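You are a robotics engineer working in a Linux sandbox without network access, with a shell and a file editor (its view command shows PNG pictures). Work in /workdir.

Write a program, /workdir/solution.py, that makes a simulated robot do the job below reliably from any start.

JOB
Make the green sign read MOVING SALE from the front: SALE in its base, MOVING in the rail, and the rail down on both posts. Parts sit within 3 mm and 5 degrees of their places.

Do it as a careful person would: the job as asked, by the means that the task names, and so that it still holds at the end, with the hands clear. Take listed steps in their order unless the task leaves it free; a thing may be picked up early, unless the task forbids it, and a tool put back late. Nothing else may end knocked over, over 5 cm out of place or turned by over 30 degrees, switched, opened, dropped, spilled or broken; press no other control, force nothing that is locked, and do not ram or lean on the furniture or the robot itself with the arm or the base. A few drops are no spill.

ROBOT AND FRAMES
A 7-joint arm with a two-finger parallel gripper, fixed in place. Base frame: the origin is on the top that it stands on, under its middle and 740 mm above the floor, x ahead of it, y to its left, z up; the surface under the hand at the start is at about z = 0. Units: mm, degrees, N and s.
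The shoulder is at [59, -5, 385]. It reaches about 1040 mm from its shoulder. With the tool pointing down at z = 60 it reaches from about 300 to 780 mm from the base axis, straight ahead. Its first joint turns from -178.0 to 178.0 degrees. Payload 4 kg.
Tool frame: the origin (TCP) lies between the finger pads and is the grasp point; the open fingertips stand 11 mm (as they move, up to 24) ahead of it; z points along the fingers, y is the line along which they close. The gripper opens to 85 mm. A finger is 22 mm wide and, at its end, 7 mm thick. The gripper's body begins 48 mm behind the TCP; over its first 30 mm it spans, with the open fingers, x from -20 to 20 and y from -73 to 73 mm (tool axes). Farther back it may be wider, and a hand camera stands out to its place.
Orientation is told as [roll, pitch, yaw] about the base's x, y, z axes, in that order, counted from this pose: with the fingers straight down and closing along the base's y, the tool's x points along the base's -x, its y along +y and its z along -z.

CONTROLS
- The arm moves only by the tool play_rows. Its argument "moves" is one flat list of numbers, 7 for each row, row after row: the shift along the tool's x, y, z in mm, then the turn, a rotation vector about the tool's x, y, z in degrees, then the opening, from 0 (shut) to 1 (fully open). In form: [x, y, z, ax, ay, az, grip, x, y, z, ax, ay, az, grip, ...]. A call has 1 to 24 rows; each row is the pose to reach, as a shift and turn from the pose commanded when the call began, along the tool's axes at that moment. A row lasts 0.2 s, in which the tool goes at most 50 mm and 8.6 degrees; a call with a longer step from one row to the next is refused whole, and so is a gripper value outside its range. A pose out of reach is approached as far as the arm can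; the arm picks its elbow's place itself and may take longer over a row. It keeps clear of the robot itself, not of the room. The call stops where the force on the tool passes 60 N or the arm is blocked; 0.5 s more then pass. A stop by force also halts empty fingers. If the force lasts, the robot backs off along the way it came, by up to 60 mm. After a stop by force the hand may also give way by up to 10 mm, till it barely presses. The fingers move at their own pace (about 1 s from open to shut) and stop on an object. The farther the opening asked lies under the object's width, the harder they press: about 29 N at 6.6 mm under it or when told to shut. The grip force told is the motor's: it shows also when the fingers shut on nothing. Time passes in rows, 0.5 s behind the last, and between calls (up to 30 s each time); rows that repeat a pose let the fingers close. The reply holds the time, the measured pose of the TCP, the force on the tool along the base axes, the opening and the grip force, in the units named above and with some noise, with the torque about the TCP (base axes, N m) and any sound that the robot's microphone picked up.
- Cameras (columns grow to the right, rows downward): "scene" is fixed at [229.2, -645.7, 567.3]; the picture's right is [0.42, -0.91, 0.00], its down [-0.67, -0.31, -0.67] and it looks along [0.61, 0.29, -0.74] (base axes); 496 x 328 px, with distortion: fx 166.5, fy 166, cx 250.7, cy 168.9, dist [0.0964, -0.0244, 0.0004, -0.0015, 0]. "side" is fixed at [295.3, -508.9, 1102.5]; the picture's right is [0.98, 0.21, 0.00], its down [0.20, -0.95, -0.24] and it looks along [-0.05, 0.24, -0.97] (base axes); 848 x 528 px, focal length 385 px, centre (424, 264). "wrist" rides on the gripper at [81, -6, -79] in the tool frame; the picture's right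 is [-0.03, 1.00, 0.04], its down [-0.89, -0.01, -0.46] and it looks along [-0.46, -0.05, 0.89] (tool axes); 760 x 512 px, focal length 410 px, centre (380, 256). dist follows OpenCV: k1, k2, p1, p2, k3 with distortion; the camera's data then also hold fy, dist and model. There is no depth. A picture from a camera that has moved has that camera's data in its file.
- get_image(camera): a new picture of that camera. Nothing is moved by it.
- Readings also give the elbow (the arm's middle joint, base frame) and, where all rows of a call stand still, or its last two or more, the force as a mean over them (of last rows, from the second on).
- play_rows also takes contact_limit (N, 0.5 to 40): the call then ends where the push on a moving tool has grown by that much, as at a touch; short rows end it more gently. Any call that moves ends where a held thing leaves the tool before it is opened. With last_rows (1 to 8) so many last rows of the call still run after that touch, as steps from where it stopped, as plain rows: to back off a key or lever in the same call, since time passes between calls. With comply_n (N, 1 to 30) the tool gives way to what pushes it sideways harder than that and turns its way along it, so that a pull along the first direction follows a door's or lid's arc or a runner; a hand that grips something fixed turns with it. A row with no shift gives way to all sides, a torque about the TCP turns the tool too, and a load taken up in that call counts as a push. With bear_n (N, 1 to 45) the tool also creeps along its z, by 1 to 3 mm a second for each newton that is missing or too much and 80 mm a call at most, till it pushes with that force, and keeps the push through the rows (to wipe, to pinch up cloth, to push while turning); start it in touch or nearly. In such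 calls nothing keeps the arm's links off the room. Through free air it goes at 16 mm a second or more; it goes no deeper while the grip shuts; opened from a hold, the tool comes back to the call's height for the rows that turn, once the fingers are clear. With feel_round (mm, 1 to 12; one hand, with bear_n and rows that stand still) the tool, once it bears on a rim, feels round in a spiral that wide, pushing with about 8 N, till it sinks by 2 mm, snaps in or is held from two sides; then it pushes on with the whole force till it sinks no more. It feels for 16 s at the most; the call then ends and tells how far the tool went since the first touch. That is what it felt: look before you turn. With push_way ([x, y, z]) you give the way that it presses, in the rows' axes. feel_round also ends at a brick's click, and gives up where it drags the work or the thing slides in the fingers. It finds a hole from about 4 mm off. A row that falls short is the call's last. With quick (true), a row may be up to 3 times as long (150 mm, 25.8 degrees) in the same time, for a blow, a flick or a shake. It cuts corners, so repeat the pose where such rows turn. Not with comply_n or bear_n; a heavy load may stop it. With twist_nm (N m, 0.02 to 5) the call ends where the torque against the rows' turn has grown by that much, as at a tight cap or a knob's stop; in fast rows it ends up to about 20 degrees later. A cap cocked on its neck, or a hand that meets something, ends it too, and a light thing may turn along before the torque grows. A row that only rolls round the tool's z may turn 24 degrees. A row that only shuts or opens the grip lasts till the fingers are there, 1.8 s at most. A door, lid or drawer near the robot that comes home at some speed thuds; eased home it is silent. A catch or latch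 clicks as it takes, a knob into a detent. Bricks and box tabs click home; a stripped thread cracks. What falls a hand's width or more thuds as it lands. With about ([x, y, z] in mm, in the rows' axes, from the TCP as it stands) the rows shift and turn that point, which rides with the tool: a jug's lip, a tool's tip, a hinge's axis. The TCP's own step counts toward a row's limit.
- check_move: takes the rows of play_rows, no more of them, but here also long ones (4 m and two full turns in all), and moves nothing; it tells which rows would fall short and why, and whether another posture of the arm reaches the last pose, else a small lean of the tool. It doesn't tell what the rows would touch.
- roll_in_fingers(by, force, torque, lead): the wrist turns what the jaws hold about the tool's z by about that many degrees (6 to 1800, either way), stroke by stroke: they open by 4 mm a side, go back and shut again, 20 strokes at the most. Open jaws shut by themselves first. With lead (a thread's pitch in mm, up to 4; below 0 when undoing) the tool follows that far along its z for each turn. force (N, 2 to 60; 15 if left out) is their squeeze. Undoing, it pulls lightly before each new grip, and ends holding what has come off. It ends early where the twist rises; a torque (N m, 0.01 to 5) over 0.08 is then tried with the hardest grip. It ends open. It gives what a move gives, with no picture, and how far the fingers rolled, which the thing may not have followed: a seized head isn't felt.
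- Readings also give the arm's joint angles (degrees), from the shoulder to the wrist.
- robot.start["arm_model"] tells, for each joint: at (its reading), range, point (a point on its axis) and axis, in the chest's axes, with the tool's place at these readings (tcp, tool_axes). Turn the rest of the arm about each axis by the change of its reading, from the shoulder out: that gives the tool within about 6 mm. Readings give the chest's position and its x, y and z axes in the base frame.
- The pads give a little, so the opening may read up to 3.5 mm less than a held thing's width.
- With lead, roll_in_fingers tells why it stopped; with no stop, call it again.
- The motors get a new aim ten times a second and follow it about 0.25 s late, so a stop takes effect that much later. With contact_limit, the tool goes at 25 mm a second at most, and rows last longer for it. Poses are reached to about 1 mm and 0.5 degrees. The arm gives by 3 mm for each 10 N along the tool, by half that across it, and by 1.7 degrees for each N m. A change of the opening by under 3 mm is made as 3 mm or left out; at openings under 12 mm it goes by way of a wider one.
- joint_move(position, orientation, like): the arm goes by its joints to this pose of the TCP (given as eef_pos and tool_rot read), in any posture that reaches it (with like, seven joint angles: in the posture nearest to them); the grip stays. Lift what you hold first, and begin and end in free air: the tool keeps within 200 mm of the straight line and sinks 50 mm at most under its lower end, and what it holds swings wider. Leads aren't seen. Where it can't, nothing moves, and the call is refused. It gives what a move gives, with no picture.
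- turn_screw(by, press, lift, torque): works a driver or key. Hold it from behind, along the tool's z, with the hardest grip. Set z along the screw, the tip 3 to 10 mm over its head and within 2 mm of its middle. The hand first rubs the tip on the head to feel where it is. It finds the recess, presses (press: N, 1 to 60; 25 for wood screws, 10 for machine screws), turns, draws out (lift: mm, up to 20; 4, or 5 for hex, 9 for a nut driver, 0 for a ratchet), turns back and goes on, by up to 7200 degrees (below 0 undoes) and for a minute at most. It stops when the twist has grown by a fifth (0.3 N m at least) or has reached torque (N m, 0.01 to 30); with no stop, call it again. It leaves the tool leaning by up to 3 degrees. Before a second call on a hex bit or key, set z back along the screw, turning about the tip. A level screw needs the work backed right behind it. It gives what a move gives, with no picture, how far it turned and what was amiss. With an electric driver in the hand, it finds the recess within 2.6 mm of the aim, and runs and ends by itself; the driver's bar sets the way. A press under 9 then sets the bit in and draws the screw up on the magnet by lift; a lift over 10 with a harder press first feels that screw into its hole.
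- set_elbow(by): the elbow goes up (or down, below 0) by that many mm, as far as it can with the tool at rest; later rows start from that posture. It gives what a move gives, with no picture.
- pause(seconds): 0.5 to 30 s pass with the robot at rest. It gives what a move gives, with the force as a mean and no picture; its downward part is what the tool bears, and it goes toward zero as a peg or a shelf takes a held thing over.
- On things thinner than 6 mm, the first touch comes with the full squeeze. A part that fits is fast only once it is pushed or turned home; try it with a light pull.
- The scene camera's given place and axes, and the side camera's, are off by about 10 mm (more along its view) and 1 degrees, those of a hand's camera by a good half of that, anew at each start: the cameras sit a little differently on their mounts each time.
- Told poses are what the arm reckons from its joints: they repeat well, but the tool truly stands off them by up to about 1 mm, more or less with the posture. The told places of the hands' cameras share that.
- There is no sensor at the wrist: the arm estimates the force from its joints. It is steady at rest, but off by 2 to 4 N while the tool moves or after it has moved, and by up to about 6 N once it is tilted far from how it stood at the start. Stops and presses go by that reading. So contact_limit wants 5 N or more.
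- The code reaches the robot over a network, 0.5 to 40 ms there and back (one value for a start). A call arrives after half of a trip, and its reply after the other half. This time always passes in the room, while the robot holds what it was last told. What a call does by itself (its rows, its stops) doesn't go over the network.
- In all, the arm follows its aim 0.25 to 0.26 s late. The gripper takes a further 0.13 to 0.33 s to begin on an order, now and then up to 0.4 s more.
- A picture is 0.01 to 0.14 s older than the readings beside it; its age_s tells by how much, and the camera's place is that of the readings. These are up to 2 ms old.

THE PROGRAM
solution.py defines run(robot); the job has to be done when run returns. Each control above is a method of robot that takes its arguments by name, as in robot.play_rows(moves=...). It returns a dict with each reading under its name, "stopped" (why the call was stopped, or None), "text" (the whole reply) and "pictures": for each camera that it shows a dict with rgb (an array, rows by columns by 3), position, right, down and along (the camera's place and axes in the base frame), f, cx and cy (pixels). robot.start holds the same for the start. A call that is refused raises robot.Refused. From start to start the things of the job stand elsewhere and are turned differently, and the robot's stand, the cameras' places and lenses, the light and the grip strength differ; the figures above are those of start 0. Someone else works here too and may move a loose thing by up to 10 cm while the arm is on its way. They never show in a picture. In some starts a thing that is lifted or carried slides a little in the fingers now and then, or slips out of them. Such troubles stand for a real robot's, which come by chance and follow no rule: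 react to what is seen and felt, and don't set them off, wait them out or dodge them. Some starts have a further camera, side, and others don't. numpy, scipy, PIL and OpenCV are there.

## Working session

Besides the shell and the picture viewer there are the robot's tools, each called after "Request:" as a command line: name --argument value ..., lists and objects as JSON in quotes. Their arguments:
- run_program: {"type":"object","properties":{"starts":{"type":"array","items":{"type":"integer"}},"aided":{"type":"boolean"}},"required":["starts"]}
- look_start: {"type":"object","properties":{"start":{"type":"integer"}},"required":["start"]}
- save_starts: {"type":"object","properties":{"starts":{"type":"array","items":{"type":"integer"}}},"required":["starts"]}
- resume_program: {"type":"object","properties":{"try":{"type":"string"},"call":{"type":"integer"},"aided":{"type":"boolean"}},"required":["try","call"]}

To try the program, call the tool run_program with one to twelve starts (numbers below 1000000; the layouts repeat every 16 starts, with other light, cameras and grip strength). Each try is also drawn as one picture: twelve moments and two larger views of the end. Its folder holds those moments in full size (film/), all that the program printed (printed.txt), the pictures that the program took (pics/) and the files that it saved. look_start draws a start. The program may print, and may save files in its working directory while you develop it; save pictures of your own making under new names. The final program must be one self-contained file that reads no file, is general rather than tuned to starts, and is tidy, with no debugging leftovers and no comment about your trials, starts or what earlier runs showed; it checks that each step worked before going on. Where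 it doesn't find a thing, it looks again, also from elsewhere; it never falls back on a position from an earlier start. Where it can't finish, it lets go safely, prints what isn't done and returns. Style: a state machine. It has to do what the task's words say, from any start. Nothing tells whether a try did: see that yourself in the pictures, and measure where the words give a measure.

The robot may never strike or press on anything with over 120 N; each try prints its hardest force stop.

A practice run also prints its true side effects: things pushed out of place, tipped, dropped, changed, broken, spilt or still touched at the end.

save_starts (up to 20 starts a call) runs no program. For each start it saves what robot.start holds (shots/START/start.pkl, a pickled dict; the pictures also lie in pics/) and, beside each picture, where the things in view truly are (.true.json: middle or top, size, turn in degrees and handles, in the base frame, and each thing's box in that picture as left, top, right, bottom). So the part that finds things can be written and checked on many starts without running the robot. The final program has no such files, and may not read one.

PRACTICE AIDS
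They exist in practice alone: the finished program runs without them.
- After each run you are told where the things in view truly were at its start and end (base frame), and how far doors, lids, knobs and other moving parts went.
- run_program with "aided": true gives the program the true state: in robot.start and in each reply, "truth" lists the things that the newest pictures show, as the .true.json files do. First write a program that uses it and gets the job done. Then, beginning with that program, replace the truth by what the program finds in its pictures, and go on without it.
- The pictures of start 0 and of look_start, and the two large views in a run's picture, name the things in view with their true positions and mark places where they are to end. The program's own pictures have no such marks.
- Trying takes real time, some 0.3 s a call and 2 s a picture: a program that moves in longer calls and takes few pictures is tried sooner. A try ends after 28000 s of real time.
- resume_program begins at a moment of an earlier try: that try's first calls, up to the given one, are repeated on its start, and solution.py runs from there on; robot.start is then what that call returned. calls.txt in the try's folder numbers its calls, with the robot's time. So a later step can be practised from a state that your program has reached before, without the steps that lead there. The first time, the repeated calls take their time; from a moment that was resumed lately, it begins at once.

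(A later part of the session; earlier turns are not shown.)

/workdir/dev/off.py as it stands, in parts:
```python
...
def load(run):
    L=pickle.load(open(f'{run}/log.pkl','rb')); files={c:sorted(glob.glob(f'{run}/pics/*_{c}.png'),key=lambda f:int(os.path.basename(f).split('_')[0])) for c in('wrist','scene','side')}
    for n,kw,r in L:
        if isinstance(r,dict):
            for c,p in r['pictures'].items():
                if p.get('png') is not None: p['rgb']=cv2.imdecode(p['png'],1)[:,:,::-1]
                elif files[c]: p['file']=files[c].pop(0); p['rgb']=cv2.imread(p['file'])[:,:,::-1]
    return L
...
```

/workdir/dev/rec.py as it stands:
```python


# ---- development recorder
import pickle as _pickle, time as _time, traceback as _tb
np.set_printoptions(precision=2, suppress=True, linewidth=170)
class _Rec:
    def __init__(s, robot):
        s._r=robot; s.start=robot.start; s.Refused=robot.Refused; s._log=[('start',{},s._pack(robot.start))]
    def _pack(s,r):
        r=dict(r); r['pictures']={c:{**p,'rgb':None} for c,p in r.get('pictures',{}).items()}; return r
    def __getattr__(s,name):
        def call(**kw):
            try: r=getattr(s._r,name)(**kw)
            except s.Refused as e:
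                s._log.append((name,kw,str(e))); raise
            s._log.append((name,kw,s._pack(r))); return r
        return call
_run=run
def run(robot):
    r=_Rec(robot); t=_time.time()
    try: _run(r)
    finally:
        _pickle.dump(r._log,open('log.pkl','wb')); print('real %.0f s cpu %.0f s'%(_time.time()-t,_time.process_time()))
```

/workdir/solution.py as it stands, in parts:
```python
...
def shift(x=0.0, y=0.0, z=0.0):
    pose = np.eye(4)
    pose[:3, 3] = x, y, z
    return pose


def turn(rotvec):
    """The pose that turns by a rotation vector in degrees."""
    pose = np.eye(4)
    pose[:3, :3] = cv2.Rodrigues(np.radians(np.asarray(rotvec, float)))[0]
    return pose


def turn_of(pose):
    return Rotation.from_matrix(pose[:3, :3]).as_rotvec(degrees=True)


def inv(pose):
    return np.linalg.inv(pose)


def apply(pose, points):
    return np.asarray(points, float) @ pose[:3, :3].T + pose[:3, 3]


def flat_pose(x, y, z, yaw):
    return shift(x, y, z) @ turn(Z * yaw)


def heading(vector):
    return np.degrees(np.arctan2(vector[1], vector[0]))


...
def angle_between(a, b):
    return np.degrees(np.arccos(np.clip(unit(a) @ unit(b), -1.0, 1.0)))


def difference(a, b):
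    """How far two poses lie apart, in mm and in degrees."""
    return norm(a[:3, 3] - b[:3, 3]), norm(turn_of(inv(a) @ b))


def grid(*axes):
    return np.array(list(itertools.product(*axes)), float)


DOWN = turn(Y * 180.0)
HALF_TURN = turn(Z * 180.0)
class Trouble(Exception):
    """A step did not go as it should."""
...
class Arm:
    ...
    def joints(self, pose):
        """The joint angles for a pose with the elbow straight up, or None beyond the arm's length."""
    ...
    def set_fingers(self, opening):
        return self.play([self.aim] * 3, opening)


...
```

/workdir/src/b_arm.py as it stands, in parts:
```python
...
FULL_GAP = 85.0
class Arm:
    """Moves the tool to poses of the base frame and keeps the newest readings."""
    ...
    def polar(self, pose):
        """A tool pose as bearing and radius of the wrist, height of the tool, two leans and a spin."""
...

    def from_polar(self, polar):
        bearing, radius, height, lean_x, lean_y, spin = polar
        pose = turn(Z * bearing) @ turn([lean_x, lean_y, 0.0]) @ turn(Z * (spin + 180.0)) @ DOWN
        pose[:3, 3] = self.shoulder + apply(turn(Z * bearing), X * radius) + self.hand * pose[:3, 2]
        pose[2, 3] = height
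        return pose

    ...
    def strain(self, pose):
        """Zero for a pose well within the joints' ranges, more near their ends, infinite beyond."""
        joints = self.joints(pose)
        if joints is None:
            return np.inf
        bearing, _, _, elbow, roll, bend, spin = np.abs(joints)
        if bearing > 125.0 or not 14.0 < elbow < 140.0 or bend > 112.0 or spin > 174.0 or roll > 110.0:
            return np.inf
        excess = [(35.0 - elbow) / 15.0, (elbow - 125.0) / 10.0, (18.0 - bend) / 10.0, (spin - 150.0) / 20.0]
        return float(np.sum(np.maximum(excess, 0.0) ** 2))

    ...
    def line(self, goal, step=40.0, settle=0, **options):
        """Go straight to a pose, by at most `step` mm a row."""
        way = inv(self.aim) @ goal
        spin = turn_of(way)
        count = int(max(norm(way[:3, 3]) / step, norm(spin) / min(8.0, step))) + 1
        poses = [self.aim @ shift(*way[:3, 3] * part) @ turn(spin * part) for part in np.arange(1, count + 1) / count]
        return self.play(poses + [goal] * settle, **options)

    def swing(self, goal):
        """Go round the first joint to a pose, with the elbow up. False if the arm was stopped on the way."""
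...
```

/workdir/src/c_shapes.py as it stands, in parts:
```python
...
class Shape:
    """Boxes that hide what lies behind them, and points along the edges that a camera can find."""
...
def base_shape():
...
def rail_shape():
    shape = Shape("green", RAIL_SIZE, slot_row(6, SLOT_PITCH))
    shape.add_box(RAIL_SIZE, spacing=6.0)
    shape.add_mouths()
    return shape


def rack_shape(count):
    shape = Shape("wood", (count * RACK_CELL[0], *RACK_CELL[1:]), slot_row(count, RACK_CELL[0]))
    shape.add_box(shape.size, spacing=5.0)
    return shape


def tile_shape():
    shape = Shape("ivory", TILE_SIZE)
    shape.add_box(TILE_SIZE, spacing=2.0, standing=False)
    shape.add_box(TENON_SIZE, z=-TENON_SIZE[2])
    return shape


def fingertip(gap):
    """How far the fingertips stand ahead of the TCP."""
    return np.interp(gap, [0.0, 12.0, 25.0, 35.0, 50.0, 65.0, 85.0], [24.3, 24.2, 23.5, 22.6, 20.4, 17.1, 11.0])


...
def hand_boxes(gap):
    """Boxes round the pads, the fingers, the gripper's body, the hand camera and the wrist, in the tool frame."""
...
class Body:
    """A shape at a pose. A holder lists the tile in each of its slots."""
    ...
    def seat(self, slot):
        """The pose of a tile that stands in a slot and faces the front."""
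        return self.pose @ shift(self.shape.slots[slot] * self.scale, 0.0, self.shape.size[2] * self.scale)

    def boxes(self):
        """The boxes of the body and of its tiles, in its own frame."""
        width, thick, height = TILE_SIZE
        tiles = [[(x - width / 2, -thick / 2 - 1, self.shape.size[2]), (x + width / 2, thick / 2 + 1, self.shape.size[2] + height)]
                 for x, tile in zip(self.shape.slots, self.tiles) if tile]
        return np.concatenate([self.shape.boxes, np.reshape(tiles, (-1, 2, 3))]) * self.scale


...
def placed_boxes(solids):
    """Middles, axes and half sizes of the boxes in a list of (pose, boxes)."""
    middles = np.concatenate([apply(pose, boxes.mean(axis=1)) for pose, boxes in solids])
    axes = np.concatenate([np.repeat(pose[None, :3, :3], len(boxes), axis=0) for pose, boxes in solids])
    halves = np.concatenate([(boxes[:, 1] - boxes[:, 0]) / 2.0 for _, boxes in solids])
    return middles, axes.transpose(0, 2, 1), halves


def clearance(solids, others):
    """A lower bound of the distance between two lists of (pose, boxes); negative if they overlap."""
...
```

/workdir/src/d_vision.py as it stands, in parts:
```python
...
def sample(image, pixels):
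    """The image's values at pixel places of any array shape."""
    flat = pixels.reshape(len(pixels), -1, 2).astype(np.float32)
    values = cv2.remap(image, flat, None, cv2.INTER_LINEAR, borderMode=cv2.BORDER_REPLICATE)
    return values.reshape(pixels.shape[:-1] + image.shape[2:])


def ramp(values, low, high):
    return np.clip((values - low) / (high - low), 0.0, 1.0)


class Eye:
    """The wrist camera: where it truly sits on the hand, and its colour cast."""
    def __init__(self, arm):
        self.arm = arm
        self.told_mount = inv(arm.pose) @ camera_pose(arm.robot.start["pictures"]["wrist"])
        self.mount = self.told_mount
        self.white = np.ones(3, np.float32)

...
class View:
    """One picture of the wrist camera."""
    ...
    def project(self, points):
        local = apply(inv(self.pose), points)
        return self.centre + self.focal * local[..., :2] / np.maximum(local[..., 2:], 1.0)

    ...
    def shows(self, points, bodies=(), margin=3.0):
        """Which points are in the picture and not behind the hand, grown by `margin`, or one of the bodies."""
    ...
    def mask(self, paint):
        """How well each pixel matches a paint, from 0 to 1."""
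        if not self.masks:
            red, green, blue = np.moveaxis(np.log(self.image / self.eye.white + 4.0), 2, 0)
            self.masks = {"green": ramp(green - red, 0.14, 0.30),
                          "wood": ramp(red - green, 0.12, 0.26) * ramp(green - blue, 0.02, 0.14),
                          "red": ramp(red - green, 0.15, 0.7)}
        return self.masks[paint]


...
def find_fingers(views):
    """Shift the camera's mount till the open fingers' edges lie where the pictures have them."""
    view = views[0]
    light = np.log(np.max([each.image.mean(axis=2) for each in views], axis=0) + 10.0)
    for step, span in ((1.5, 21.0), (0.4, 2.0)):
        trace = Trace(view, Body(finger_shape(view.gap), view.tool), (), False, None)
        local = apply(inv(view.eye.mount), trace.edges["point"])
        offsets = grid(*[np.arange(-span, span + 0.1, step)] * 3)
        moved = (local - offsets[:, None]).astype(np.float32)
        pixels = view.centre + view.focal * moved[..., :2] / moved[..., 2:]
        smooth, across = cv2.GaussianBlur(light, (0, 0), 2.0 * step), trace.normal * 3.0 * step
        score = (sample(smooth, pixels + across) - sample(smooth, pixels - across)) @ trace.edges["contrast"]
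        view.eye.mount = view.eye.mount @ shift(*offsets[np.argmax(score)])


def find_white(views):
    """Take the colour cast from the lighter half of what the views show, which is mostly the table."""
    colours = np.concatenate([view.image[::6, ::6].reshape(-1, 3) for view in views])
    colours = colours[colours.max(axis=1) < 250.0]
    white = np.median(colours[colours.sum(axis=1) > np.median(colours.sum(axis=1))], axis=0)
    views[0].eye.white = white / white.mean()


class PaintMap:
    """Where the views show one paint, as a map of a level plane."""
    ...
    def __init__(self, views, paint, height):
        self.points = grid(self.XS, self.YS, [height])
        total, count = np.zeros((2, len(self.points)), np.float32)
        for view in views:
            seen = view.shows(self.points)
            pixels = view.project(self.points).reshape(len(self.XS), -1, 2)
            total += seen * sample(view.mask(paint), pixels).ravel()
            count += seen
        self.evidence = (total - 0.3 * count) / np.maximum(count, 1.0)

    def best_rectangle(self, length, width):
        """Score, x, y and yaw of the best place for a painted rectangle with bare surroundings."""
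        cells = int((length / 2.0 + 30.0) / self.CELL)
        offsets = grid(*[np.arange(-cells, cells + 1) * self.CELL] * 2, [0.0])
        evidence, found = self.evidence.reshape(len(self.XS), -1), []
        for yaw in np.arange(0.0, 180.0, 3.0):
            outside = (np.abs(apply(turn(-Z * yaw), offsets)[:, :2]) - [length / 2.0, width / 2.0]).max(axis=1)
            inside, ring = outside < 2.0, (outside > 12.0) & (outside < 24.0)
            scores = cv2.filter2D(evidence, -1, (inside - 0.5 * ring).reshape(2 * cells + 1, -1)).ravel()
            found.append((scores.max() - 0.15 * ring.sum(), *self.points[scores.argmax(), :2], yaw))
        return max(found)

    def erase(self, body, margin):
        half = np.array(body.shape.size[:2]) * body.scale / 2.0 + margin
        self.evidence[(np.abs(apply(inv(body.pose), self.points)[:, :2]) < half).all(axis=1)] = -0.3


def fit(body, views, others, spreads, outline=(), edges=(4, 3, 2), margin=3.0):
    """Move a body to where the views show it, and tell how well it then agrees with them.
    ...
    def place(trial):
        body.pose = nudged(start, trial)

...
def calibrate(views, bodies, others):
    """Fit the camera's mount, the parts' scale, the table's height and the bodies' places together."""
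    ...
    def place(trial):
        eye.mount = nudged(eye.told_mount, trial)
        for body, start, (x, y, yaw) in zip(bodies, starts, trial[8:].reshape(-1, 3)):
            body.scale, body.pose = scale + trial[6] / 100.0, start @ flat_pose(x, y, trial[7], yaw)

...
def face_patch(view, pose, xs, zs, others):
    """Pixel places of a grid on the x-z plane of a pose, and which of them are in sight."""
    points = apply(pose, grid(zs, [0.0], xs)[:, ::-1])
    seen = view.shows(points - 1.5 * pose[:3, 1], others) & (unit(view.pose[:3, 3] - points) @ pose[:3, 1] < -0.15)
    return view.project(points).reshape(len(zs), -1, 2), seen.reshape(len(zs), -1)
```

```bash
cd /workdir; python3 - <<'E'
s=open('src/d_vision.py').read()
s=s.replace('ramp(green - red, 0.14, 0.30)','ramp(green - 0.8 * red - 0.2 * blue, 0.07, 0.19)').replace('ramp(red - green, 0.12, 0.26) * ramp(green - blue, 0.02, 0.14)','ramp(red - blue, 0.18, 0.36) * ramp(red - green, 0.04, 0.14)')
s=s.replace("((1.5, 21.0), (0.4, 2.0))","((1.8, 27.0), (0.4, 2.4))")
s=s.replace('''        self.evidence = (total - 0.3 * count) / np.maximum(count, 1.0)''','''        self.evidence = (total + 0.03) / (count + 0.1)''')
s=s.replace('''            scores = cv2.filter2D(evidence, -1, (inside - 0.5 * ring).reshape(2 * cells + 1, -1)).ravel()
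            found.append((scores.max() - 0.15 * ring.sum(), *self.points[scores.argmax(), :2], yaw))''','''            kernel = inside / inside.sum() - ring / ring.sum()
            scores = cv2.filter2D(evidence, -1, kernel.reshape(2 * cells + 1, -1)).ravel()
            found.append((scores.max(), *self.points[scores.argmax(), :2], yaw))''').replace("< half).all(axis=1)] = -0.3","< half).all(axis=1)] = 0.0")
open('src/d_vision.py','w').write(s)
s=open('src/b_arm.py').read()
s=s.replace('''        pose = turn(Z * bearing) @ turn([lean_x, lean_y, 0.0]) @ turn(Z * (spin + 180.0)) @ DOWN
''','''        pose = turn(Z * bearing) @ turn([lean_x, lean_y, 0.0]) @ turn(Z * (spin + 180.0)) @ DOWN
        rise = height - self.hand * pose[2, 2] - self.shoulder[2]
        radius = min(radius, np.sqrt((self.upper + self.fore - 6.0) ** 2 - rise ** 2))
''').replace('''    def from_polar(self, polar):
''','''    def from_polar(self, polar):
        """The tool pose for such values, drawn in to where the arm reaches."""
''').replace("14.0 < elbow","15.0 < elbow")
open('src/b_arm.py','w').write(s)
E
cat > src/e_letters.py <<'E'
# ---------------------------------------------------------------- letters

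BASE_WORD, RAIL_WORD = "SALE", "MOVING"
LETTERS = BASE_WORD + RAIL_WORD


def face_ink(view, pose, scale, others):
    """The red on the front face of a tile at a pose, in 1 mm cells, and which cells are in sight."""
    face = pose @ shift(y=-TILE_SIZE[1] / 2.0 * scale)
    pixels, seen = face_patch(view, face, np.arange(-24.0, 25.0) * scale, np.arange(58.0, 3.0, -1.0) * scale, others)
    return sample(view.mask("red"), pixels), seen


E
cat > src/f_scene.py <<'E'
# ---------------------------------------------------------------- the workplace

STAND = np.array([[(-110, -138, 62), (128, 232, 104)], [(-105, -105, 0), (105, 105, 62)],
                  [(5, -55, 100), (115, 55, 450)], [(-110, 120, 100), (-15, 220, 1200)]], float)
ON_TABLE = (15.0, 15.0, 0.6, 0.05, 0.05, 8.0)


class Tile(Body):
    """A letter tile. It stands in a holder's slot, or has none while it is held or lies about."""

    def __init__(self, scale):
        super().__init__(tile_shape(), np.eye(4), scale)
        self.letter = self.holder = self.slot = None
        self.backwards = False

    def put(self, holder, slot, backwards):
        self.holder, self.slot, self.backwards = holder, slot, backwards
        holder.tiles[slot] = self

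    def take(self):
        if self.holder:
            self.holder.tiles[self.slot] = None
        self.holder = self.slot = None

    def seated_pose(self):
        return self.holder.seat(self.slot) @ turn(Z * 180.0 * self.backwards)


class Workplace:
    """The robot among the parts: what stands where, and how to move and look without touching it."""

    def __init__(self, robot):
        self.arm = Arm(robot)
        self.eye = Eye(self.arm)
        self.stand = Body(Shape(), np.eye(4))
        self.stand.shape.boxes = STAND
        self.base = self.rail = None
        self.racks, self.tiles = [], []
        self.table, self.scale = 0.0, 0.97
        self.load = self.grip = None

    def holders(self):
        return [body for body in (self.base, self.rail, *self.racks) if body and body is not self.load]

    def in_view(self):
        """All that can hide something from the camera."""
        return [self.stand, *self.holders()] + [self.load] * bool(self.load)

    def obstacles(self):
        table = np.array([[(-2000, -2000, self.table - 50), (2000, 2000, self.table)]])
        return [(np.eye(4), table)] + [(body.pose, body.boxes()) for body in (self.stand, *self.holders())]

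    def hand(self, pose, gap=None):
        solids = [(pose, hand_boxes(self.arm.gap if gap is None else gap))]
        return solids + [(pose @ self.grip, self.load.boxes())] if self.load else solids

    def clear_between(self, start, goal, margin):
        way = inv(start) @ goal
        poses = [start @ shift(*way[:3, 3] * part) @ turn(turn_of(way) * part) for part in np.linspace(0.0, 1.0, 9)]
        return all(self.arm.strain(pose) < np.inf and clearance(self.hand(pose), self.obstacles()) > margin
                   for pose in poses)

    def aloft(self, pose):
        """The pose, raised till the hand and its load are well over all parts."""
        tops = [self.table + PIN_TOP] + [body.pose[2, 3] + body.boxes()[:, 1, 2].max() for body in self.holders()]
        middles, axes, halves = placed_boxes(self.hand(pose))
        lowest = np.min(middles[:, 2] - (np.abs(axes[:, :, 2]) * halves).sum(axis=1))
        return self.arm.from_polar(self.arm.polar(shift(z=max(0.0, max(tops) + 45.0 - lowest)) @ pose))

    def move(self, goal, **options):
        if not self.arm.line(goal, **options):
            raise Trouble(f"the arm was stopped ({self.arm.reading['stopped'] or 'out of reach'})")

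    def travel(self, goal):
        """Go to a pose: straight if it is near and the way is free, else over all parts."""
        arm = self.arm
        distance, angle = difference(arm.aim, goal)
        same_way = abs(arm.polar(goal)[5] - arm.polar(arm.aim)[5]) < 40.0
        if not (distance < 160.0 and angle < 30.0 and same_way and self.clear_between(arm.aim, goal, 8.0)):
            if difference(arm.aim, self.aloft(arm.aim))[0] > 5.0:
                self.move(self.aloft(arm.aim))
            if not arm.swing(self.aloft(goal)):
                raise Trouble(f"the arm was stopped ({arm.reading['stopped']})")
        self.move(goal, settle=1)

    def look(self):
        view = self.eye.look()
        if self.load:
            self.load.pose = view.tool @ self.grip
        return view

    def viewpoint(self, points, stations):
        """The easiest tool pose that shows the points from one of the camera places; earlier places are preferred."""
        arm, lens = self.arm, View(self.eye, self.arm.robot.start["pictures"]["wrist"], FULL_GAP)
        bearing, spin_now = heading(points.mean(axis=0) - arm.shoulder), arm.polar(arm.aim)[5]
        options = []
        for lean_x, lean_y, spin in grid([-30, -15, 0, 15, 30], np.arange(-60, 31, 15), np.arange(-160, 161, 20)):
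            attitude = arm.from_polar([bearing, 0.0, 0.0, lean_x, lean_y, spin])
            for rank, station in enumerate(stations):
                lens.tool = shift(*station - (attitude @ self.eye.mount)[:3, 3]) @ attitude
                off_centre = np.abs(lens.project(points) / lens.centre - 1.0).max()
                if off_centre < 0.93:
                    effort = np.hypot(lean_x, lean_y) / 40.0 + abs(spin - spin_now) / 150.0 + arm.strain(lens.tool)
                    options.append((0.7 * rank + effort + off_centre, lens.tool))
        for cost, lens.tool in sorted(options, key=lambda option: option[0]):
            if (cost < np.inf and lens.shows(points, margin=5.0).all()
                    and clearance(self.hand(lens.tool, FULL_GAP), self.obstacles()) > 25.0):
                return lens.tool
        return None

    def look_at(self, points, stations):
        """A view of the points from one of the camera places, or None if the arm reaches none."""
        pose = self.viewpoint(points, stations)
        if pose is None:
            return None
        self.travel(pose)
        return self.look()

    def overview(self, offset):
        """Views from high up that cover the table, turned by `offset` degrees."""
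        arm, views = self.arm, []
        side = -1.0 if arm.polar(arm.aim)[0] < 0 else 1.0
        slant = angle_between(self.eye.mount[:3, 2], Z)
        for bearing, pitch in ((72, 7), (24, 7), (-24, 7), (-72, 7), (-48, -17), (48, -17)):
            self.travel(arm.from_polar([side * bearing + offset, 315.0, 480.0, 0.0, -slant - pitch, 0.0]))
            views.append(self.look())
        return views

    def find_sign(self, views):
        paint, found = PaintMap(views, "green", self.table + 18.0), []
        for shape in (base_shape(), rail_shape()):
            _, x, y, yaw = paint.best_rectangle(shape.size[0] * self.scale, shape.size[1] * self.scale)
            found.append(Body(shape, flat_pose(x, y, self.table, yaw), self.scale))
            paint.erase(found[-1], 15.0)
        return found

    def find_racks(self, views):
        paint, racks = PaintMap(views, "wood", self.table + 14.0), []
        while sum(len(rack.tiles) for rack in racks) < len(LETTERS):
            sizes = {count: paint.best_rectangle(count * RACK_CELL[0] * self.scale, RACK_CELL[1] * self.scale)
                     for count in (2, 3)}
            count = max(sizes, key=lambda count: sizes[count][0] * np.sqrt(count))
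            _, x, y, yaw = sizes[count]
            racks.append(Body(rack_shape(count), flat_pose(x, y, self.table, yaw), self.scale))
            paint.erase(racks[-1], 12.0)
        return racks


E
cat > dev/e3.py <<'E'
def run(robot):
    w=Workplace(robot)
    V=w.overview(0); find_white(V); find_fingers(V)
    w.base,w.rail=w.find_sign(V)
    print(calibrate(V,[w.base,w.rail],w.in_view())); w.scale=w.base.scale; w.table=w.base.pose[2,3]
    w.racks=w.find_racks(V)
    for r in w.racks:
        for k in range(len(r.tiles)): Tile(w.scale).put(r,k,False)
    print([round(fit(r,V,w.in_view(),ON_TABLE,(14,8,4)),2) for r in w.racks])
    out=[]
    for side in (-1,1):
        b=w.base.pose
        v=w.look_at(apply(b,grid([-70,0,70],[side*50],[15])),apply(b,[(0,side*y,z) for y,z in ((150,260),(120,250),(100,240))]))
        V.append(v)
    print(calibrate(V,w.holders(),w.in_view()),w.base.scale,w.base.pose[2,3])
    for side,v in zip((0,180),V[-2:]):
        px,seen=face_patch(v,w.base.pose@turn(Z*side)@shift(y=-50*w.scale),np.arange(-120,121.),np.arange(30,0,-1.),w.in_view()); out.append(('base',sample(v.image,px),seen))
    for r in sorted(w.racks,key=lambda r:heading(r.pose[:3,3])):
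        for side in (0,180):
            P=r.pose@turn(Z*side); h=r.shape.size[0]/2-10
            near=np.sign((w.arm.shoulder-P[:3,3])@P[:3,0])
            v=w.look_at(apply(P,grid(np.linspace(-h,h,5),[-6],[25,80])),apply(P,[(0,-115,225),(0,-85,220),(70*near,-100,220),(-70*near,-100,220),(130*near,-80,200),(160*near,-60,190)]))
            if v is None: print('no view',P[:3,3],side); continue
            q=fit(r,[v],w.in_view(),ON_TABLE,(8,4)); print('%.2f'%q,end=' ')
            for k in range(len(r.tiles)):
                out.append(('tile',*face_ink(v,r.seat(k)@turn(Z*side),w.scale,w.in_view())))
    import pickle; pickle.dump(out,open('faces.pkl','wb'))
E
cat src/*.py dev/e3.py dev/rec.py > solution.py
```

```text
(no output)
```

Request:
run_program --starts '[9,10,13]' --aided true

```text
start 9: the program ran to its end; ended at 139 s after 61 calls; force stops 0; side effects: none; picture: runs/011_start9/film.png
truly, at the start (base frame, mm): sign rail middle [306.0, 99.0, 7.0], turned 52.0 degrees; letter tile middle [114.0, -426.0, 41.0], turned 47.0 degrees; letter tile middle [599.0, 84.0, 41.0], turned 53.0 degrees; letter tile middle [577.0, 205.0, 41.0], turned 50.0 degrees; letter tile middle [-3.0, -258.0, 41.0], turned 47.0 degrees; letter tile middle [561.0, 34.0, 41.0], turned 53.0 degrees; letter tile middle [537.0, 157.0, 41.0], turned 50.0 degrees; letter tile middle [40.0, -212.0, 41.0], turned 47.0 degrees; letter tile middle [71.0, -473.0, 41.0], turned 47.0 degrees; letter tile middle [157.0, -380.0, 41.0], turned 47.0 degrees; letter tile middle [638.0, 134.0, 41.0], turned 49.0 degrees; tile rack middle [557.0, 181.0, 7.0], turned -130.0 degrees; tile rack middle [599.0, 84.0, 7.0], turned -127.0 degrees
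truly, at the end (base frame, mm): sign rail middle [306.0, 99.0, 7.0], turned 52.0 degrees; letter tile middle [114.0, -426.0, 41.0], turned 47.0 degrees; letter tile middle [599.0, 84.0, 41.0], turned 53.0 degrees; letter tile middle [577.0, 205.0, 41.0], turned 50.0 degrees; letter tile middle [-3.0, -258.0, 41.0], turned 47.0 degrees; letter tile middle [561.0, 34.0, 41.0], turned 53.0 degrees; letter tile middle [537.0, 157.0, 41.0], turned 50.0 degrees; letter tile middle [40.0, -212.0, 41.0], turned 47.0 degrees; letter tile middle [71.0, -473.0, 41.0], turned 47.0 degrees; letter tile middle [157.0, -380.0, 41.0], turned 47.0 degrees; letter tile middle [638.0, 134.0, 41.0], turned 49.0 degrees; tile rack middle [557.0, 181.0, 7.0], turned -130.0 degrees; tile rack middle [599.0, 84.0, 7.0], turned -127.0 degrees; sign base middle [332.0, -111.0, 63.0], turned -133.0 degrees
0.9166666666666666
[np.float64(0.93), np.float64(0.94), np.float64(0.96), np.float64(1.0)]
0.912109375 0.9540513849124808 -3.9610108398671233
1.00 1.00 0.98 0.98 0.98 1.00 1.00 1.00 real 126 s cpu 9 s

start 10: the program ran to its end; ended at 126 s after 61 calls; force stops 0; side effects: none; picture: runs/011_start10/film.png
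truly, at the start (base frame, mm): sign rail middle [337.0, -131.0, 4.0], turned -31.0 degrees; letter tile middle [819.0, -109.0, 38.0], turned 131.0 degrees; letter tile middle [291.0, 382.0, 38.0], turned 135.0 degrees; letter tile middle [166.0, 214.0, 38.0], turned 143.0 degrees; letter tile middle [634.0, -301.0, 38.0], turned 122.0 degrees; letter tile middle [336.0, 338.0, 38.0], turned 135.0 degrees; letter tile middle [216.0, 176.0, 38.0], turned 147.0 degrees; letter tile middle [600.0, -248.0, 38.0], turned 122.0 degrees; letter tile middle [860.0, -156.0, 38.0], turned -52.0 degrees; letter tile middle [777.0, -62.0, 38.0], turned 133.0 degrees; letter tile middle [247.0, 426.0, 38.0], turned -44.0 degrees; sign base middle [474.0, 30.0, 59.0], turned -38.0 degrees; tile rack middle [819.0, -109.0, 4.0], turned -49.0 degrees; tile rack middle [617.0, -275.0, 4.0], turned -58.0 degrees; tile rack middle [191.0, 195.0, 4.0], turned -37.0 degrees
truly, at the end (base frame, mm): sign rail middle [337.0, -131.0, 4.0], turned -31.0 degrees; letter tile middle [819.0, -109.0, 38.0], turned 131.0 degrees; letter tile middle [291.0, 382.0, 38.0], turned 135.0 degrees; letter tile middle [166.0, 214.0, 38.0], turned 143.0 degrees; letter tile middle [634.0, -301.0, 38.0], turned 122.0 degrees; letter tile middle [336.0, 338.0, 38.0], turned 135.0 degrees; letter tile middle [216.0, 176.0, 38.0], turned 147.0 degrees; letter tile middle [600.0, -248.0, 38.0], turned 122.0 degrees; letter tile middle [860.0, -156.0, 38.0], turned -52.0 degrees; letter tile middle [777.0, -62.0, 38.0], turned 133.0 degrees; letter tile middle [247.0, 426.0, 38.0], turned -44.0 degrees; tile rack middle [291.0, 382.0, 4.0], turned -45.0 degrees; tile rack middle [191.0, 195.0, 4.0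], turned -37.0 degrees; sign base middle [474.0, 30.0, 59.0], turned -38.0 degrees
0.8880208333333334
[np.float64(0.99), np.float64(0.98), np.float64(0.95), np.float64(0.99)]
0.8916015625 0.9519639427604206 -6.865427565735272
1.00 1.00 0.91 0.91 1.00 0.96 1.00 0.98 real 116 s cpu 9 s

start 13: the program ran to its end; ended at 133 s after 61 calls; force stops 0; side effects: none; picture: runs/011_start13/film.png
truly, at the start (base frame, mm): sign rail middle [184.0, 200.0, 7.0], turned -92.0 degrees; letter tile middle [393.0, -108.0, 43.0], turned 84.0 degrees; letter tile middle [464.0, 572.0, 43.0], turned 102.0 degrees; letter tile middle [218.0, 638.0, 43.0], turned 72.0 degrees; letter tile middle [262.0, -123.0, 43.0], turned 68.0 degrees; letter tile middle [478.0, 508.0, 43.0], turned 102.0 degrees; letter tile middle [197.0, 576.0, 43.0], turned 72.0 degrees; letter tile middle [289.0, -64.0, 43.0], turned 65.0 degrees; letter tile middle [386.0, -173.0, 43.0], turned 84.0 degrees; letter tile middle [401.0, -43.0, 43.0], turned 84.0 degrees; letter tile middle [450.0, 636.0, 43.0], turned -81.0 degrees; sign base middle [317.0, 254.0, 65.0], turned -93.0 degrees; tile rack middle [464.0, 572.0, 7.0], turned -78.0 degrees
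truly, at the end (base frame, mm): sign rail middle [184.0, 200.0, 7.0], turned -92.0 degrees; letter tile middle [393.0, -108.0, 43.0], turned 84.0 degrees; letter tile middle [464.0, 572.0, 43.0], turned 102.0 degrees; letter tile middle [218.0, 638.0, 43.0], turned 72.0 degrees; letter tile middle [262.0, -123.0, 43.0], turned 68.0 degrees; letter tile middle [478.0, 508.0, 43.0], turned 102.0 degrees; letter tile middle [197.0, 576.0, 43.0], turned 72.0 degrees; letter tile middle [289.0, -64.0, 43.0], turned 65.0 degrees; letter tile middle [386.0, -173.0, 43.0], turned 84.0 degrees; letter tile middle [401.0, -43.0, 43.0], turned 84.0 degrees; letter tile middle [450.0, 636.0, 43.0], turned -81.0 degrees; tile rack middle [207.0, 607.0, 7.0], turned -108.0 degrees; tile rack middle [464.0, 572.0, 7.0], turned -78.0 degrees; sign base middle [317.0, 254.0, 65.0], turned -93.0 degrees
0.9140625
[np.float64(0.94), np.float64(0.99), np.float64(0.93), np.float64(0.9)]
0.9111328125 0.9869605614071444 -4.037595305887178
1.00 0.93 1.00 1.00 0.93 1.00 1.00 0.91 real 122 s cpu 9 s
```

```bash
cd /workdir; cat > /tmp/t5.py <<'E'
import pickle,cv2,numpy as np
rows=[];B=[];F=[]
for s in (9,10,13):
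    o=pickle.load(open(f'runs/011_start{s}/faces.pkl','rb'))
    t=[x for x in o if x[0]=='tile']; print([round(float((x[1]*x[2]).mean()),2) for x in t])
    t=[x for x in t if (x[1]*x[2]).mean()>.04]; F.append(t)
    rows.append(np.hstack([np.pad(np.dstack([255-x[1]*255]*2+[(255-x[1]*255)*x[2]]),((1,1),(1,1),(0,0))) for x in t[:10]]))
    B.append(np.hstack([x[1][:,:,::-1] for x in o if x[0]=='base']))
pickle.dump(F,open('/tmp/F.pkl','wb'))
B=np.vstack(B); R=np.vstack(rows); B=np.pad(B,((0,0),(0,R.shape[1]-B.shape[1]),(0,0)))
cv2.imwrite('m.png',cv2.resize(np.vstack([R,B]).astype(np.uint8),None,fx=2,fy=2))
E
python3 /tmp/t5.py
```

```text
[0.28, 0.21, 0.0, 0.0, 0.14, 0.26, 0.26, 0.0, 0.0, 0.0, 0.24, 0.21, 0.21, 0.0, 0.0, 0.0, 0.22, 0.2, 0.0, 0.0]
[0.26, 0.2, 0.0, 0.0, 0.0, 0.23, 0.24, 0.14, 0.0, 0.0, 0.2, 0.18, 0.0, 0.0, 0.22, 0.2, 0.0, 0.0, 0.0, 0.19]
[0.29, 0.22, 0.0, 0.0, 0.14, 0.26, 0.27, 0.0, 0.0, 0.0, 0.25, 0.22, 0.0, 0.0, 0.0, 0.21, 0.22, 0.2, 0.0, 0.0]
```

View /workdir/m.png

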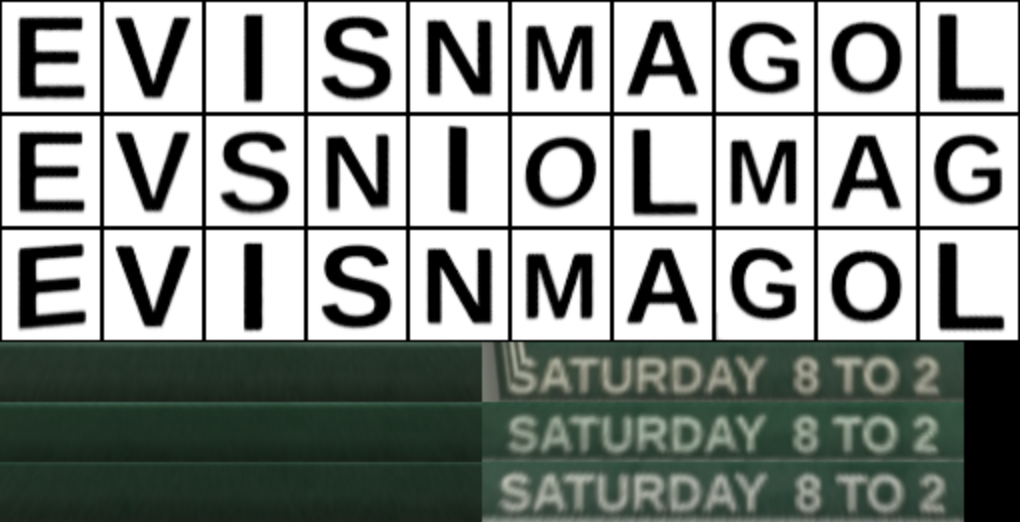

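```bash
cd /workdir; cat > /tmp/t6.py <<'E'
import pickle,cv2,numpy as np
F=pickle.load(open('/tmp/F.pkl','rb')); N=['EVISNMAGOL','EVSNIOLMAG','EVISNMAGOL']
G={}
for c in 'MOVINGSALE':
    a=np.mean([F[i][N[i].index(c)][1] for i in range(3)],0)[5:50,5:44]
    a=cv2.resize(a,(13,15),interpolation=cv2.INTER_AREA)
    G[c]=[''.join('.+#'[int(v>.28)+int(v>.68)] for v in r) for r in a]
blk=lambda w:'\n'.join('        '+' '.join(G[c][i] for c in w) for i in range(15))
s=open('src/e_letters.py').read()
s=s.replace('LETTERS = BASE_WORD + RAIL_WORD\n','LETTERS = BASE_WORD + RAIL_WORD\nTYPEFACE = {\n    RAIL_WORD: """\n'+blk('MOVING')+'""",\n    BASE_WORD: """\n'+blk('SALE')+'""",\n}\n')
s+='''def glyph(letter):
    """A letter's ink in 1 mm cells; a character of TYPEFACE stands for 3 x 3 mm."""
    word = next(word for word in TYPEFACE if letter in word)
    rows = TYPEFACE[word].split()[word.index(letter)::len(word)]
    cells = np.array([[".+#".index(mark) / 2.0 for mark in row] for row in rows], np.float32)
    return cv2.resize(np.pad(cells, 1), None, fx=3, fy=3)


def likeness(ink):
    """The correlation of a face's ink with each of LETTERS."""
    ink = cv2.GaussianBlur(np.pad(ink.astype(np.float32), 3), (0, 0), 1.0)
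    return np.array([cv2.matchTemplate(ink, glyph(letter), cv2.TM_CCOEFF_NORMED).max() for letter in LETTERS])


def printed_share(view, pose, scale, others):
    """How much of the front face of a sign base at a pose is covered by light print."""
    face = pose @ shift(y=-BASE_SIZE[1] / 2.0 * scale)
    pixels, seen = face_patch(view, face, np.arange(-90.0, 91.0) * scale, np.arange(7.0, 24.0) * scale, others)
    light = sample(view.image, pixels).mean(axis=2)[seen]
    return np.mean(light > 1.5 * np.percentile(light, 25)) if len(light) > 600 else np.nan


'''
open('src/e_letters.py','w').write(s)
exec(open('dev/off.py').read())
for i in range(3):
    print([(c,LETTERS[l.argmax()],*np.sort(l)[::-1][:2].round(2).tolist()) for c,l in [(c,likeness(x[1]).astype(float)) for c,x in zip(N[i],F[i])]])
E
python3 /tmp/t6.py
cat > src/g_job.py <<'E'
# ---------------------------------------------------------------- the job

TILE_GAP, RAIL_GAP = 36.0, 62.0
HOVER = 75.0
FEEL_STEPS = [(0, 0), (1.6, 0), (-1.6, 0), (0, 1.4), (0, -1.4), (3.2, 0), (-3.2, 0),
              (1.6, 1.4), (-1.6, 1.4), (1.6, -1.4), (-1.6, -1.4), (4.8, 0), (-4.8, 0)]


def note(*a): pass  #dbg


class Job(Workplace):
    """The state machine. Each state is a method that returns the next one."""

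    def survey(self):
        views = self.overview(0.0)
        find_white(views)
        find_fingers(views)
        self.base, self.rail = self.find_sign(views)
        if calibrate(views, [self.base, self.rail], self.in_view()) < 0.6:
            raise Trouble("the sign's base and rail were not found")
        self.scale, self.table = self.base.scale, self.base.pose[2, 3]
        self.racks, self.tiles = self.find_racks(views), []
        for rack in self.racks:
            for slot in range(len(rack.tiles)):
                self.tiles.append(Tile(self.scale))
                self.tiles[-1].put(rack, slot, False)
        if min(fit(rack, views, self.in_view(), ON_TABLE, (14, 8, 4)) for rack in self.racks) < 0.5:
            raise Trouble("the racks were not found")
        self.views = views
        return self.find_front

    def find_front(self):
        sides = [self.base.pose, self.base.pose @ HALF_TURN]
        stations = [(0, -150, 260), (0, -120, 250), (60, -120, 250), (-60, -120, 250), (0, -100, 240)]
        views = [self.look_at(apply(side, grid([-70, 0, 70], [-50], [15])), apply(side, stations)) for side in sides]
        q = calibrate(self.views + views, self.holders(), self.in_view())
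        self.scale, self.table = self.base.scale, self.base.pose[2, 3]
        for tile in self.tiles:
            tile.scale = self.scale
        sides = [self.base.pose, self.base.pose @ HALF_TURN]
        shares = [printed_share(view, side, self.scale, self.in_view()) for view, side in zip(views, sides)]
        note('front', q, shares, self.scale, self.table, self.eye.mount[:3, 3], views[0].focal)  #dbg
        if not abs(shares[0] - shares[1]) > 0.08:
            raise Trouble("the sign's front was not made out")
        self.base.pose = sides[int(np.argmax(shares))]
        return self.read_letters

    def read_letters(self):
        scores = {}
        stations = [(0, -115, 225), (0, -85, 220), (70, -100, 220), (-70, -100, 220), (130, -80, 200), (-130, -80, 200)]
        for toward in (1.0, -1.0):
            for rack in sorted(self.racks, key=lambda rack: toward * heading(rack.pose[:3, 3])):
                if all(tile in scores for tile in rack.tiles):
                    continue
                backwards = toward * rack.pose[:3, 1] @ self.base.pose[:3, 1] > 0
                side, half = rack.pose @ turn(Z * 180.0 * backwards), rack.shape.size[0] / 2.0 - 10.0
                view = self.look_at(apply(side, grid(np.linspace(-half, half, 5), [-6], [25, 80])), apply(side, stations))
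                self.confirm(rack, view)
                for tile in rack.tiles:
                    ink, seen = face_ink(view, rack.seat(tile.slot) @ turn(Z * 180.0 * backwards), self.scale, self.in_view())
                    if seen.mean() > 0.8 and ink.mean() > 0.04 and likeness(ink).max() > 0.7:
                        scores[tile], tile.backwards = likeness(ink), backwards
        rows, columns = linear_sum_assignment(list(scores.values()), maximize=True)
        for row, column in zip(rows, columns):
            list(scores)[row].letter = LETTERS[column]
        note([(t.letter, round(float(s[LETTERS.index(t.letter)]), 2)) for t, s in scores.items()])  #dbg
        return self.choose

    def confirm(self, body, view, spreads=(3.0, 3.0, 0.6, 0.05, 0.05, 2.0), outline=(8, 4)):
        before = body.pose
        q = fit(body, [view], self.in_view(), spreads, outline)
        note('  confirm', body.shape.size[0], '%.2f' % q, (inv(before) @ body.pose)[:3, 3], turn_of(inv(before) @ body.pose))  #dbg
        if q < 0.55:
            body.pose = before
            raise Trouble("a part is no longer where it was")

    def choose(self):
        for holder, word in ((self.base, BASE_WORD), (self.rail, RAIL_WORD)):
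            if holder is self.rail and difference(self.rail.pose, self.rail_place())[0] > 3.0:
                return self.fetch_rail
            for slot, letter in enumerate(word):
                if not holder.tiles[slot]:
                    self.tile = next(tile for tile in self.tiles if tile.letter == letter)
                    self.target = holder, slot
                    return self.fetch_tile
        return None

    def rail_place(self):
        return self.base.pose @ shift(z=POST_SHOULDER * self.scale)

    def best_grasp(self, grasps, poses, gap):
        """Of (cost, tool pose in a part's frame), the easiest that is reachable and free at all the part's poses."""
        options = []
        for cost, grasp in grasps:
            tools = [shift(z=lift) @ pose @ grasp for pose in poses for lift in (0.0, HOVER)]
            cost += sum(self.arm.strain(tool) for tool in tools) / 2.0
            if cost < np.inf:
                room = min(clearance([(tool, hand_boxes(gap))], self.obstacles()) for tool in tools)
                if room > 1.0:
                    options.append((cost + max(0.0, 8.0 - room) / 4.0, grasp))
        if not options:
            raise Trouble("no grasp is within reach")
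        note('  grasp cost', min(o[0] for o in options), len(options))  #dbg
        return min(options, key=lambda option: option[0])[1]

    def fetch_tile(self):
        tile, (holder, slot), arm = self.tile, self.target, self.arm
        grasps = [((lean / 20.0) ** 2, shift(z=TILE_SIZE[2] * self.scale - 12.0) @ turn(Z * side) @ DOWN @ turn(Y * lean) @ shift(z=-9.0))
                  for side, lean in grid([0, 180], np.arange(-45, 46, 5))]
        grasp = self.best_grasp(grasps, [tile.seated_pose(), holder.seat(slot)], TILE_GAP)
        note('TILE', tile.letter, arm.reading['time_s'], arm.joints(tile.seated_pose() @ grasp), arm.joints(holder.seat(slot) @ grasp), 'lean', np.degrees(np.arcsin(grasp[2, 0])))  #dbg
        self.travel(shift(z=HOVER) @ tile.seated_pose() @ grasp)
        self.confirm(tile.holder, self.look())
        arm.set_fingers(TILE_GAP)
        self.move(shift(z=35.0) @ tile.seated_pose() @ grasp)
        self.move(tile.seated_pose() @ grasp, step=5.0, contact_limit=8.0)
        arm.set_fingers(0.0)
        if abs(arm.gap - TILE_SIZE[1] * self.scale) > 4.0:
            raise Trouble("the fingers missed the tile")
        view = self.look()
        tile.pose = tile.seated_pose()
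        tile.take()
        self.load, self.grip = tile, inv(view.tool) @ tile.pose
        self.measure_load(view, (2.0, 2.0, 0.15, 0.3, 0.1, 0.3))
        self.move(shift(z=20.0) @ arm.aim, step=7.0)
        self.move(shift(z=HOVER - 20.0) @ arm.aim)
        return self.seat_tile

    def measure_load(self, view, spreads):
        before = self.grip
        q = fit(self.load, [view], self.holders(), spreads, edges=(10, 6, 4, 3), margin=0.0)
        self.grip = inv(view.tool) @ self.load.pose
        note('  load %.2f' % q, (inv(before) @ self.grip)[:3, 3], turn_of(inv(before) @ self.grip), 'y', round(self.grip[1, 3], 2), self.arm.gap)  #dbg

    def seat_tile(self):
        tile, (holder, slot), arm = self.tile, self.target, self.arm
        self.travel(shift(z=HOVER + 10.0) @ holder.seat(slot) @ inv(self.grip))
        view = self.look()
        self.confirm(holder, view)
        grip = self.grip
        self.measure_load(view, (3.0, 0.1, 3.0, 0.1, 3.0, 0.1))
        if difference(grip, self.grip)[0] < 1.5:
            self.grip = grip
        self.lower_into(holder.seat(slot), TENON_SIZE[2] * self.scale)
        view = self.look()  #dbg
        self.measure_load(view, (3.0, 0.1, 3.0, 0.1, 3.0, 0.1))  #dbg
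        arm.set_fingers(TILE_GAP)
        self.load = None
        tile.put(holder, slot, False)
        self.move(shift(z=HOVER) @ arm.aim, step=25.0)
        arm.set_fingers(FULL_GAP)
        return self.choose

    def lower_into(self, place, depth):
        arm = self.arm
        for x, y in FEEL_STEPS:
            home = place @ shift(x, y) @ inv(self.grip)
            self.move(shift(z=depth + 4.0) @ home, step=15.0, settle=1)
            arm.line(shift(z=-3.0) @ home, step=1.8, contact_limit=6.0)
            height = (arm.pose @ self.grip)[2, 3] - place[2, 3]
            note('  lower', x, y, (inv(place) @ arm.pose @ self.grip)[:3, 3], place[:3, :3].T @ arm.force, bool(arm.reading['stopped']))  #dbg
            if height < 3.0:
                return
        raise Trouble("the part does not go in")

    def fetch_rail(self):
        rail, arm = self.rail, self.arm
        if rail.pose[:3, 0] @ self.base.pose[:3, 0] < 0:
            rail.pose = rail.pose @ HALF_TURN
        grasps = [((lean / 20.0) ** 2, shift(z=5.0 + 11.0 * abs(np.sin(np.radians(lean)))) @ turn(Z * side) @ DOWN @ turn(Y * lean) @ shift(z=-fingertip(33.0)))
                  for side, lean in grid([0, 180], np.arange(-45, 46, 5))]
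        grasp = self.best_grasp(grasps, [rail.pose, self.rail_place()], RAIL_GAP)
        note('RAIL', arm.reading['time_s'], arm.joints(rail.pose @ grasp), 'lean', np.degrees(np.arcsin(grasp[2, 0])))  #dbg
        self.travel(shift(z=HOVER) @ rail.pose @ grasp)
        self.confirm(rail, self.look())
        arm.set_fingers(RAIL_GAP)
        self.move(shift(z=30.0) @ rail.pose @ grasp)
        self.move(rail.pose @ grasp, step=5.0, contact_limit=8.0)
        arm.set_fingers(0.0)
        if abs(arm.gap - RAIL_SIZE[1] * self.scale) > 4.0:
            raise Trouble("the fingers missed the rail")
        view = self.look()
        self.load, self.grip = rail, inv(view.tool) @ rail.pose
        self.measure_load(view, (2.0, 2.0, 0.3, 0.1, 0.1, 1.0))
        self.move(shift(z=12.0) @ arm.aim, step=4.0)
        rise = self.table + PIN_TOP + 20.0 - (arm.aim @ self.grip)[2, 3]
        for x, y in sorted(grid(np.arange(-200, 201, 20), np.arange(-100, 101, 20)), key=norm):
            out = arm.aim @ self.grip @ shift(x, y) @ inv(self.grip)
            if self.clear_between(out, shift(z=rise) @ out, 8.0) and self.clear_between(arm.aim, out, 3.0):
                break
        else:
            raise Trouble("the rail cannot be lifted out")
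        note('  out', x, y)  #dbg
        self.move(out, step=20.0)
        self.move(shift(z=rise) @ out, step=25.0)
        return self.seat_rail

    def seat_rail(self):
        arm, depth = self.arm, (PIN_TOP - POST_SHOULDER) * self.scale
        self.move(shift(z=depth + 20.0) @ self.rail_place() @ inv(self.grip), step=25.0, settle=2)
        view = self.look()
        self.measure_load(view, (3.0, 0.3, 3.0, 0.1, 3.0, 0.3))
        self.confirm(self.base, view, outline=())
        self.lower_into(self.rail_place(), depth)
        arm.set_fingers(RAIL_GAP)
        self.load = None
        self.rail.pose = self.rail_place()
        self.move(shift(z=HOVER) @ arm.aim, step=25.0)
        arm.set_fingers(FULL_GAP)
        return self.choose


def run(robot):
    job = Job(robot)
    state = job.survey
    while state:
        state = state()
E
cat >> dev/rec.py <<'E'
_KNOWN=('time_s','eef_pos','tool_rot','force','mean force','wrist_torque','finger_gap','grip_force','joint angles','elbow','joints allow','chest ','taken')
_out=open('notes.txt','w')
def note(*a):
    print(len(_REC[0]._log)-1,*[round(float(x),3) if isinstance(x,(float,np.floating)) else x for x in a],file=_out,flush=True)
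E
python3 - <<'E'
s=open('/workdir/dev/rec.py').read()
s=s.replace("r=_Rec(robot); t=","r=_Rec(robot); _REC.append(r); t=").replace("class _Rec:","_REC=[]\nclass _Rec:")
s=s.replace("            s._log.append((name,kw,s._pack(r))); return r","""            s._log.append((name,kw,s._pack(r)))
            x=[l for l in r['text'].split('\\n') if not l.startswith(_KNOWN)]
            if x: note('      >>',' | '.join(x)[:200])
            return r""").replace("s._log.append((name,kw,str(e))); raise","s._log.append((name,kw,str(e))); note('      >> REFUSED',name,e); raise")
open('/workdir/dev/rec.py','w').write(s)
E
cat > build.sh <<'E'
#!/bin/bash
cd /workdir
if [ "$1" = final ]; then cat src/*.py | grep -v '#dbg' | python3 -c "import sys,re; sys.stdout.write(re.sub(r'\n{4,}','\n\n\n',sys.stdin.read()))" > solution.py; else cat src/*.py $1 dev/rec.py > solution.py; fi
python3 -m py_compile solution.py; rm -rf __pycache__; wc -l solution.py
E
chmod +x build.sh; ./build.sh
```

```text
[('E', 'E', 0.97, 0.71), ('V', 'V', 0.98, 0.5), ('I', 'I', 0.99, 0.41), ('S', 'S', 0.98, 0.69), ('N', 'N', 0.97, 0.66), ('M', 'M', 0.97, 0.7), ('A', 'A', 0.98, 0.44), ('G', 'G', 0.96, 0.82), ('O', 'O', 0.98, 0.86), ('L', 'L', 0.98, 0.71)]
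[('E', 'E', 0.97, 0.72), ('V', 'V', 0.98, 0.49), ('S', 'S', 0.98, 0.66), ('N', 'N', 0.97, 0.65), ('I', 'I', 0.98, 0.39), ('O', 'O', 0.97, 0.81), ('L', 'L', 0.98, 0.72), ('M', 'M', 0.96, 0.69), ('A', 'A', 0.98, 0.43), ('G', 'G', 0.96, 0.86)]
[('E', 'E', 0.97, 0.69), ('V', 'V', 0.98, 0.5), ('I', 'I', 0.99, 0.43), ('S', 'S', 0.98, 0.68), ('N', 'N', 0.97, 0.66), ('M', 'M', 0.96, 0.7), ('A', 'A', 0.98, 0.44), ('G', 'G', 0.96, 0.81), ('O', 'O', 0.98, 0.86), ('L', 'L', 0.98, 0.71)]
1105 solution.py
```

Request:
run_program --starts '[3]' --aided true

```text
start 3: the program ran to its end; ended at 559 s after 321 calls; force stops 0; side effects: none; picture: runs/012_start3/film.png
truly, at the start (base frame, mm): sign rail middle [298.0, 8.0, 9.0], turned -141.0 degrees; letter tile middle [197.0, -362.0, 44.0], turned 9.0 degrees; letter tile middle [651.0, -9.0, 44.0], turned 43.0 degrees; letter tile middle [622.0, 198.0, 44.0], turned 38.0 degrees; letter tile middle [61.0, -248.0, 44.0], turned 1.0 degrees; letter tile middle [605.0, -52.0, 44.0], turned 43.0 degrees; letter tile middle [572.0, 159.0, 44.0], turned 41.0 degrees; letter tile middle [124.0, -247.0, 44.0], turned 1.0 degrees; letter tile middle [135.0, -372.0, 44.0], turned 9.0 degrees; letter tile middle [259.0, -352.0, 44.0], turned 5.0 degrees; letter tile middle [697.0, 33.0, 44.0], turned 43.0 degrees; tile rack middle [197.0, -362.0, 9.0], turned -171.0 degrees; sign base middle [363.0, -100.0, 65.0], turned -132.0 degrees; tile rack middle [92.0, -248.0, 9.0], turned -179.0 degrees
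truly, at the end (base frame, mm): sign rail middle [363.0, -100.0, 108.0], turned -132.0 degrees; letter tile middle [417.0, -41.0, 51.0], turned -133.0 degrees; letter tile middle [381.0, -80.0, 51.0], turned -132.0 degrees; letter tile middle [345.0, -119.0, 51.0], turned -132.0 degrees; letter tile middle [309.0, -159.0, 51.0], turned -133.0 degrees; letter tile middle [453.0, -1.0, 142.0], turned -132.0 degrees; letter tile middle [417.0, -40.0, 142.0], turned -132.0 degrees; letter tile middle [381.0, -80.0, 142.0], turned -132.0 degrees; letter tile middle [346.0, -120.0, 142.0], turned -132.0 degrees; letter tile middle [311.0, -159.0, 142.0], turned -132.0 degrees; letter tile middle [275.0, -198.0, 142.0], turned -132.0 degrees; sign base middle [363.0, -100.0, 65.0], turned -132.0 degrees; tile rack middle [197.0, -362.0, 9.0], turned -171.0 degrees; tile rack middle [92.0, -248.0, 9.0], turned -179.0 degrees
real 663 s cpu 11 s
```

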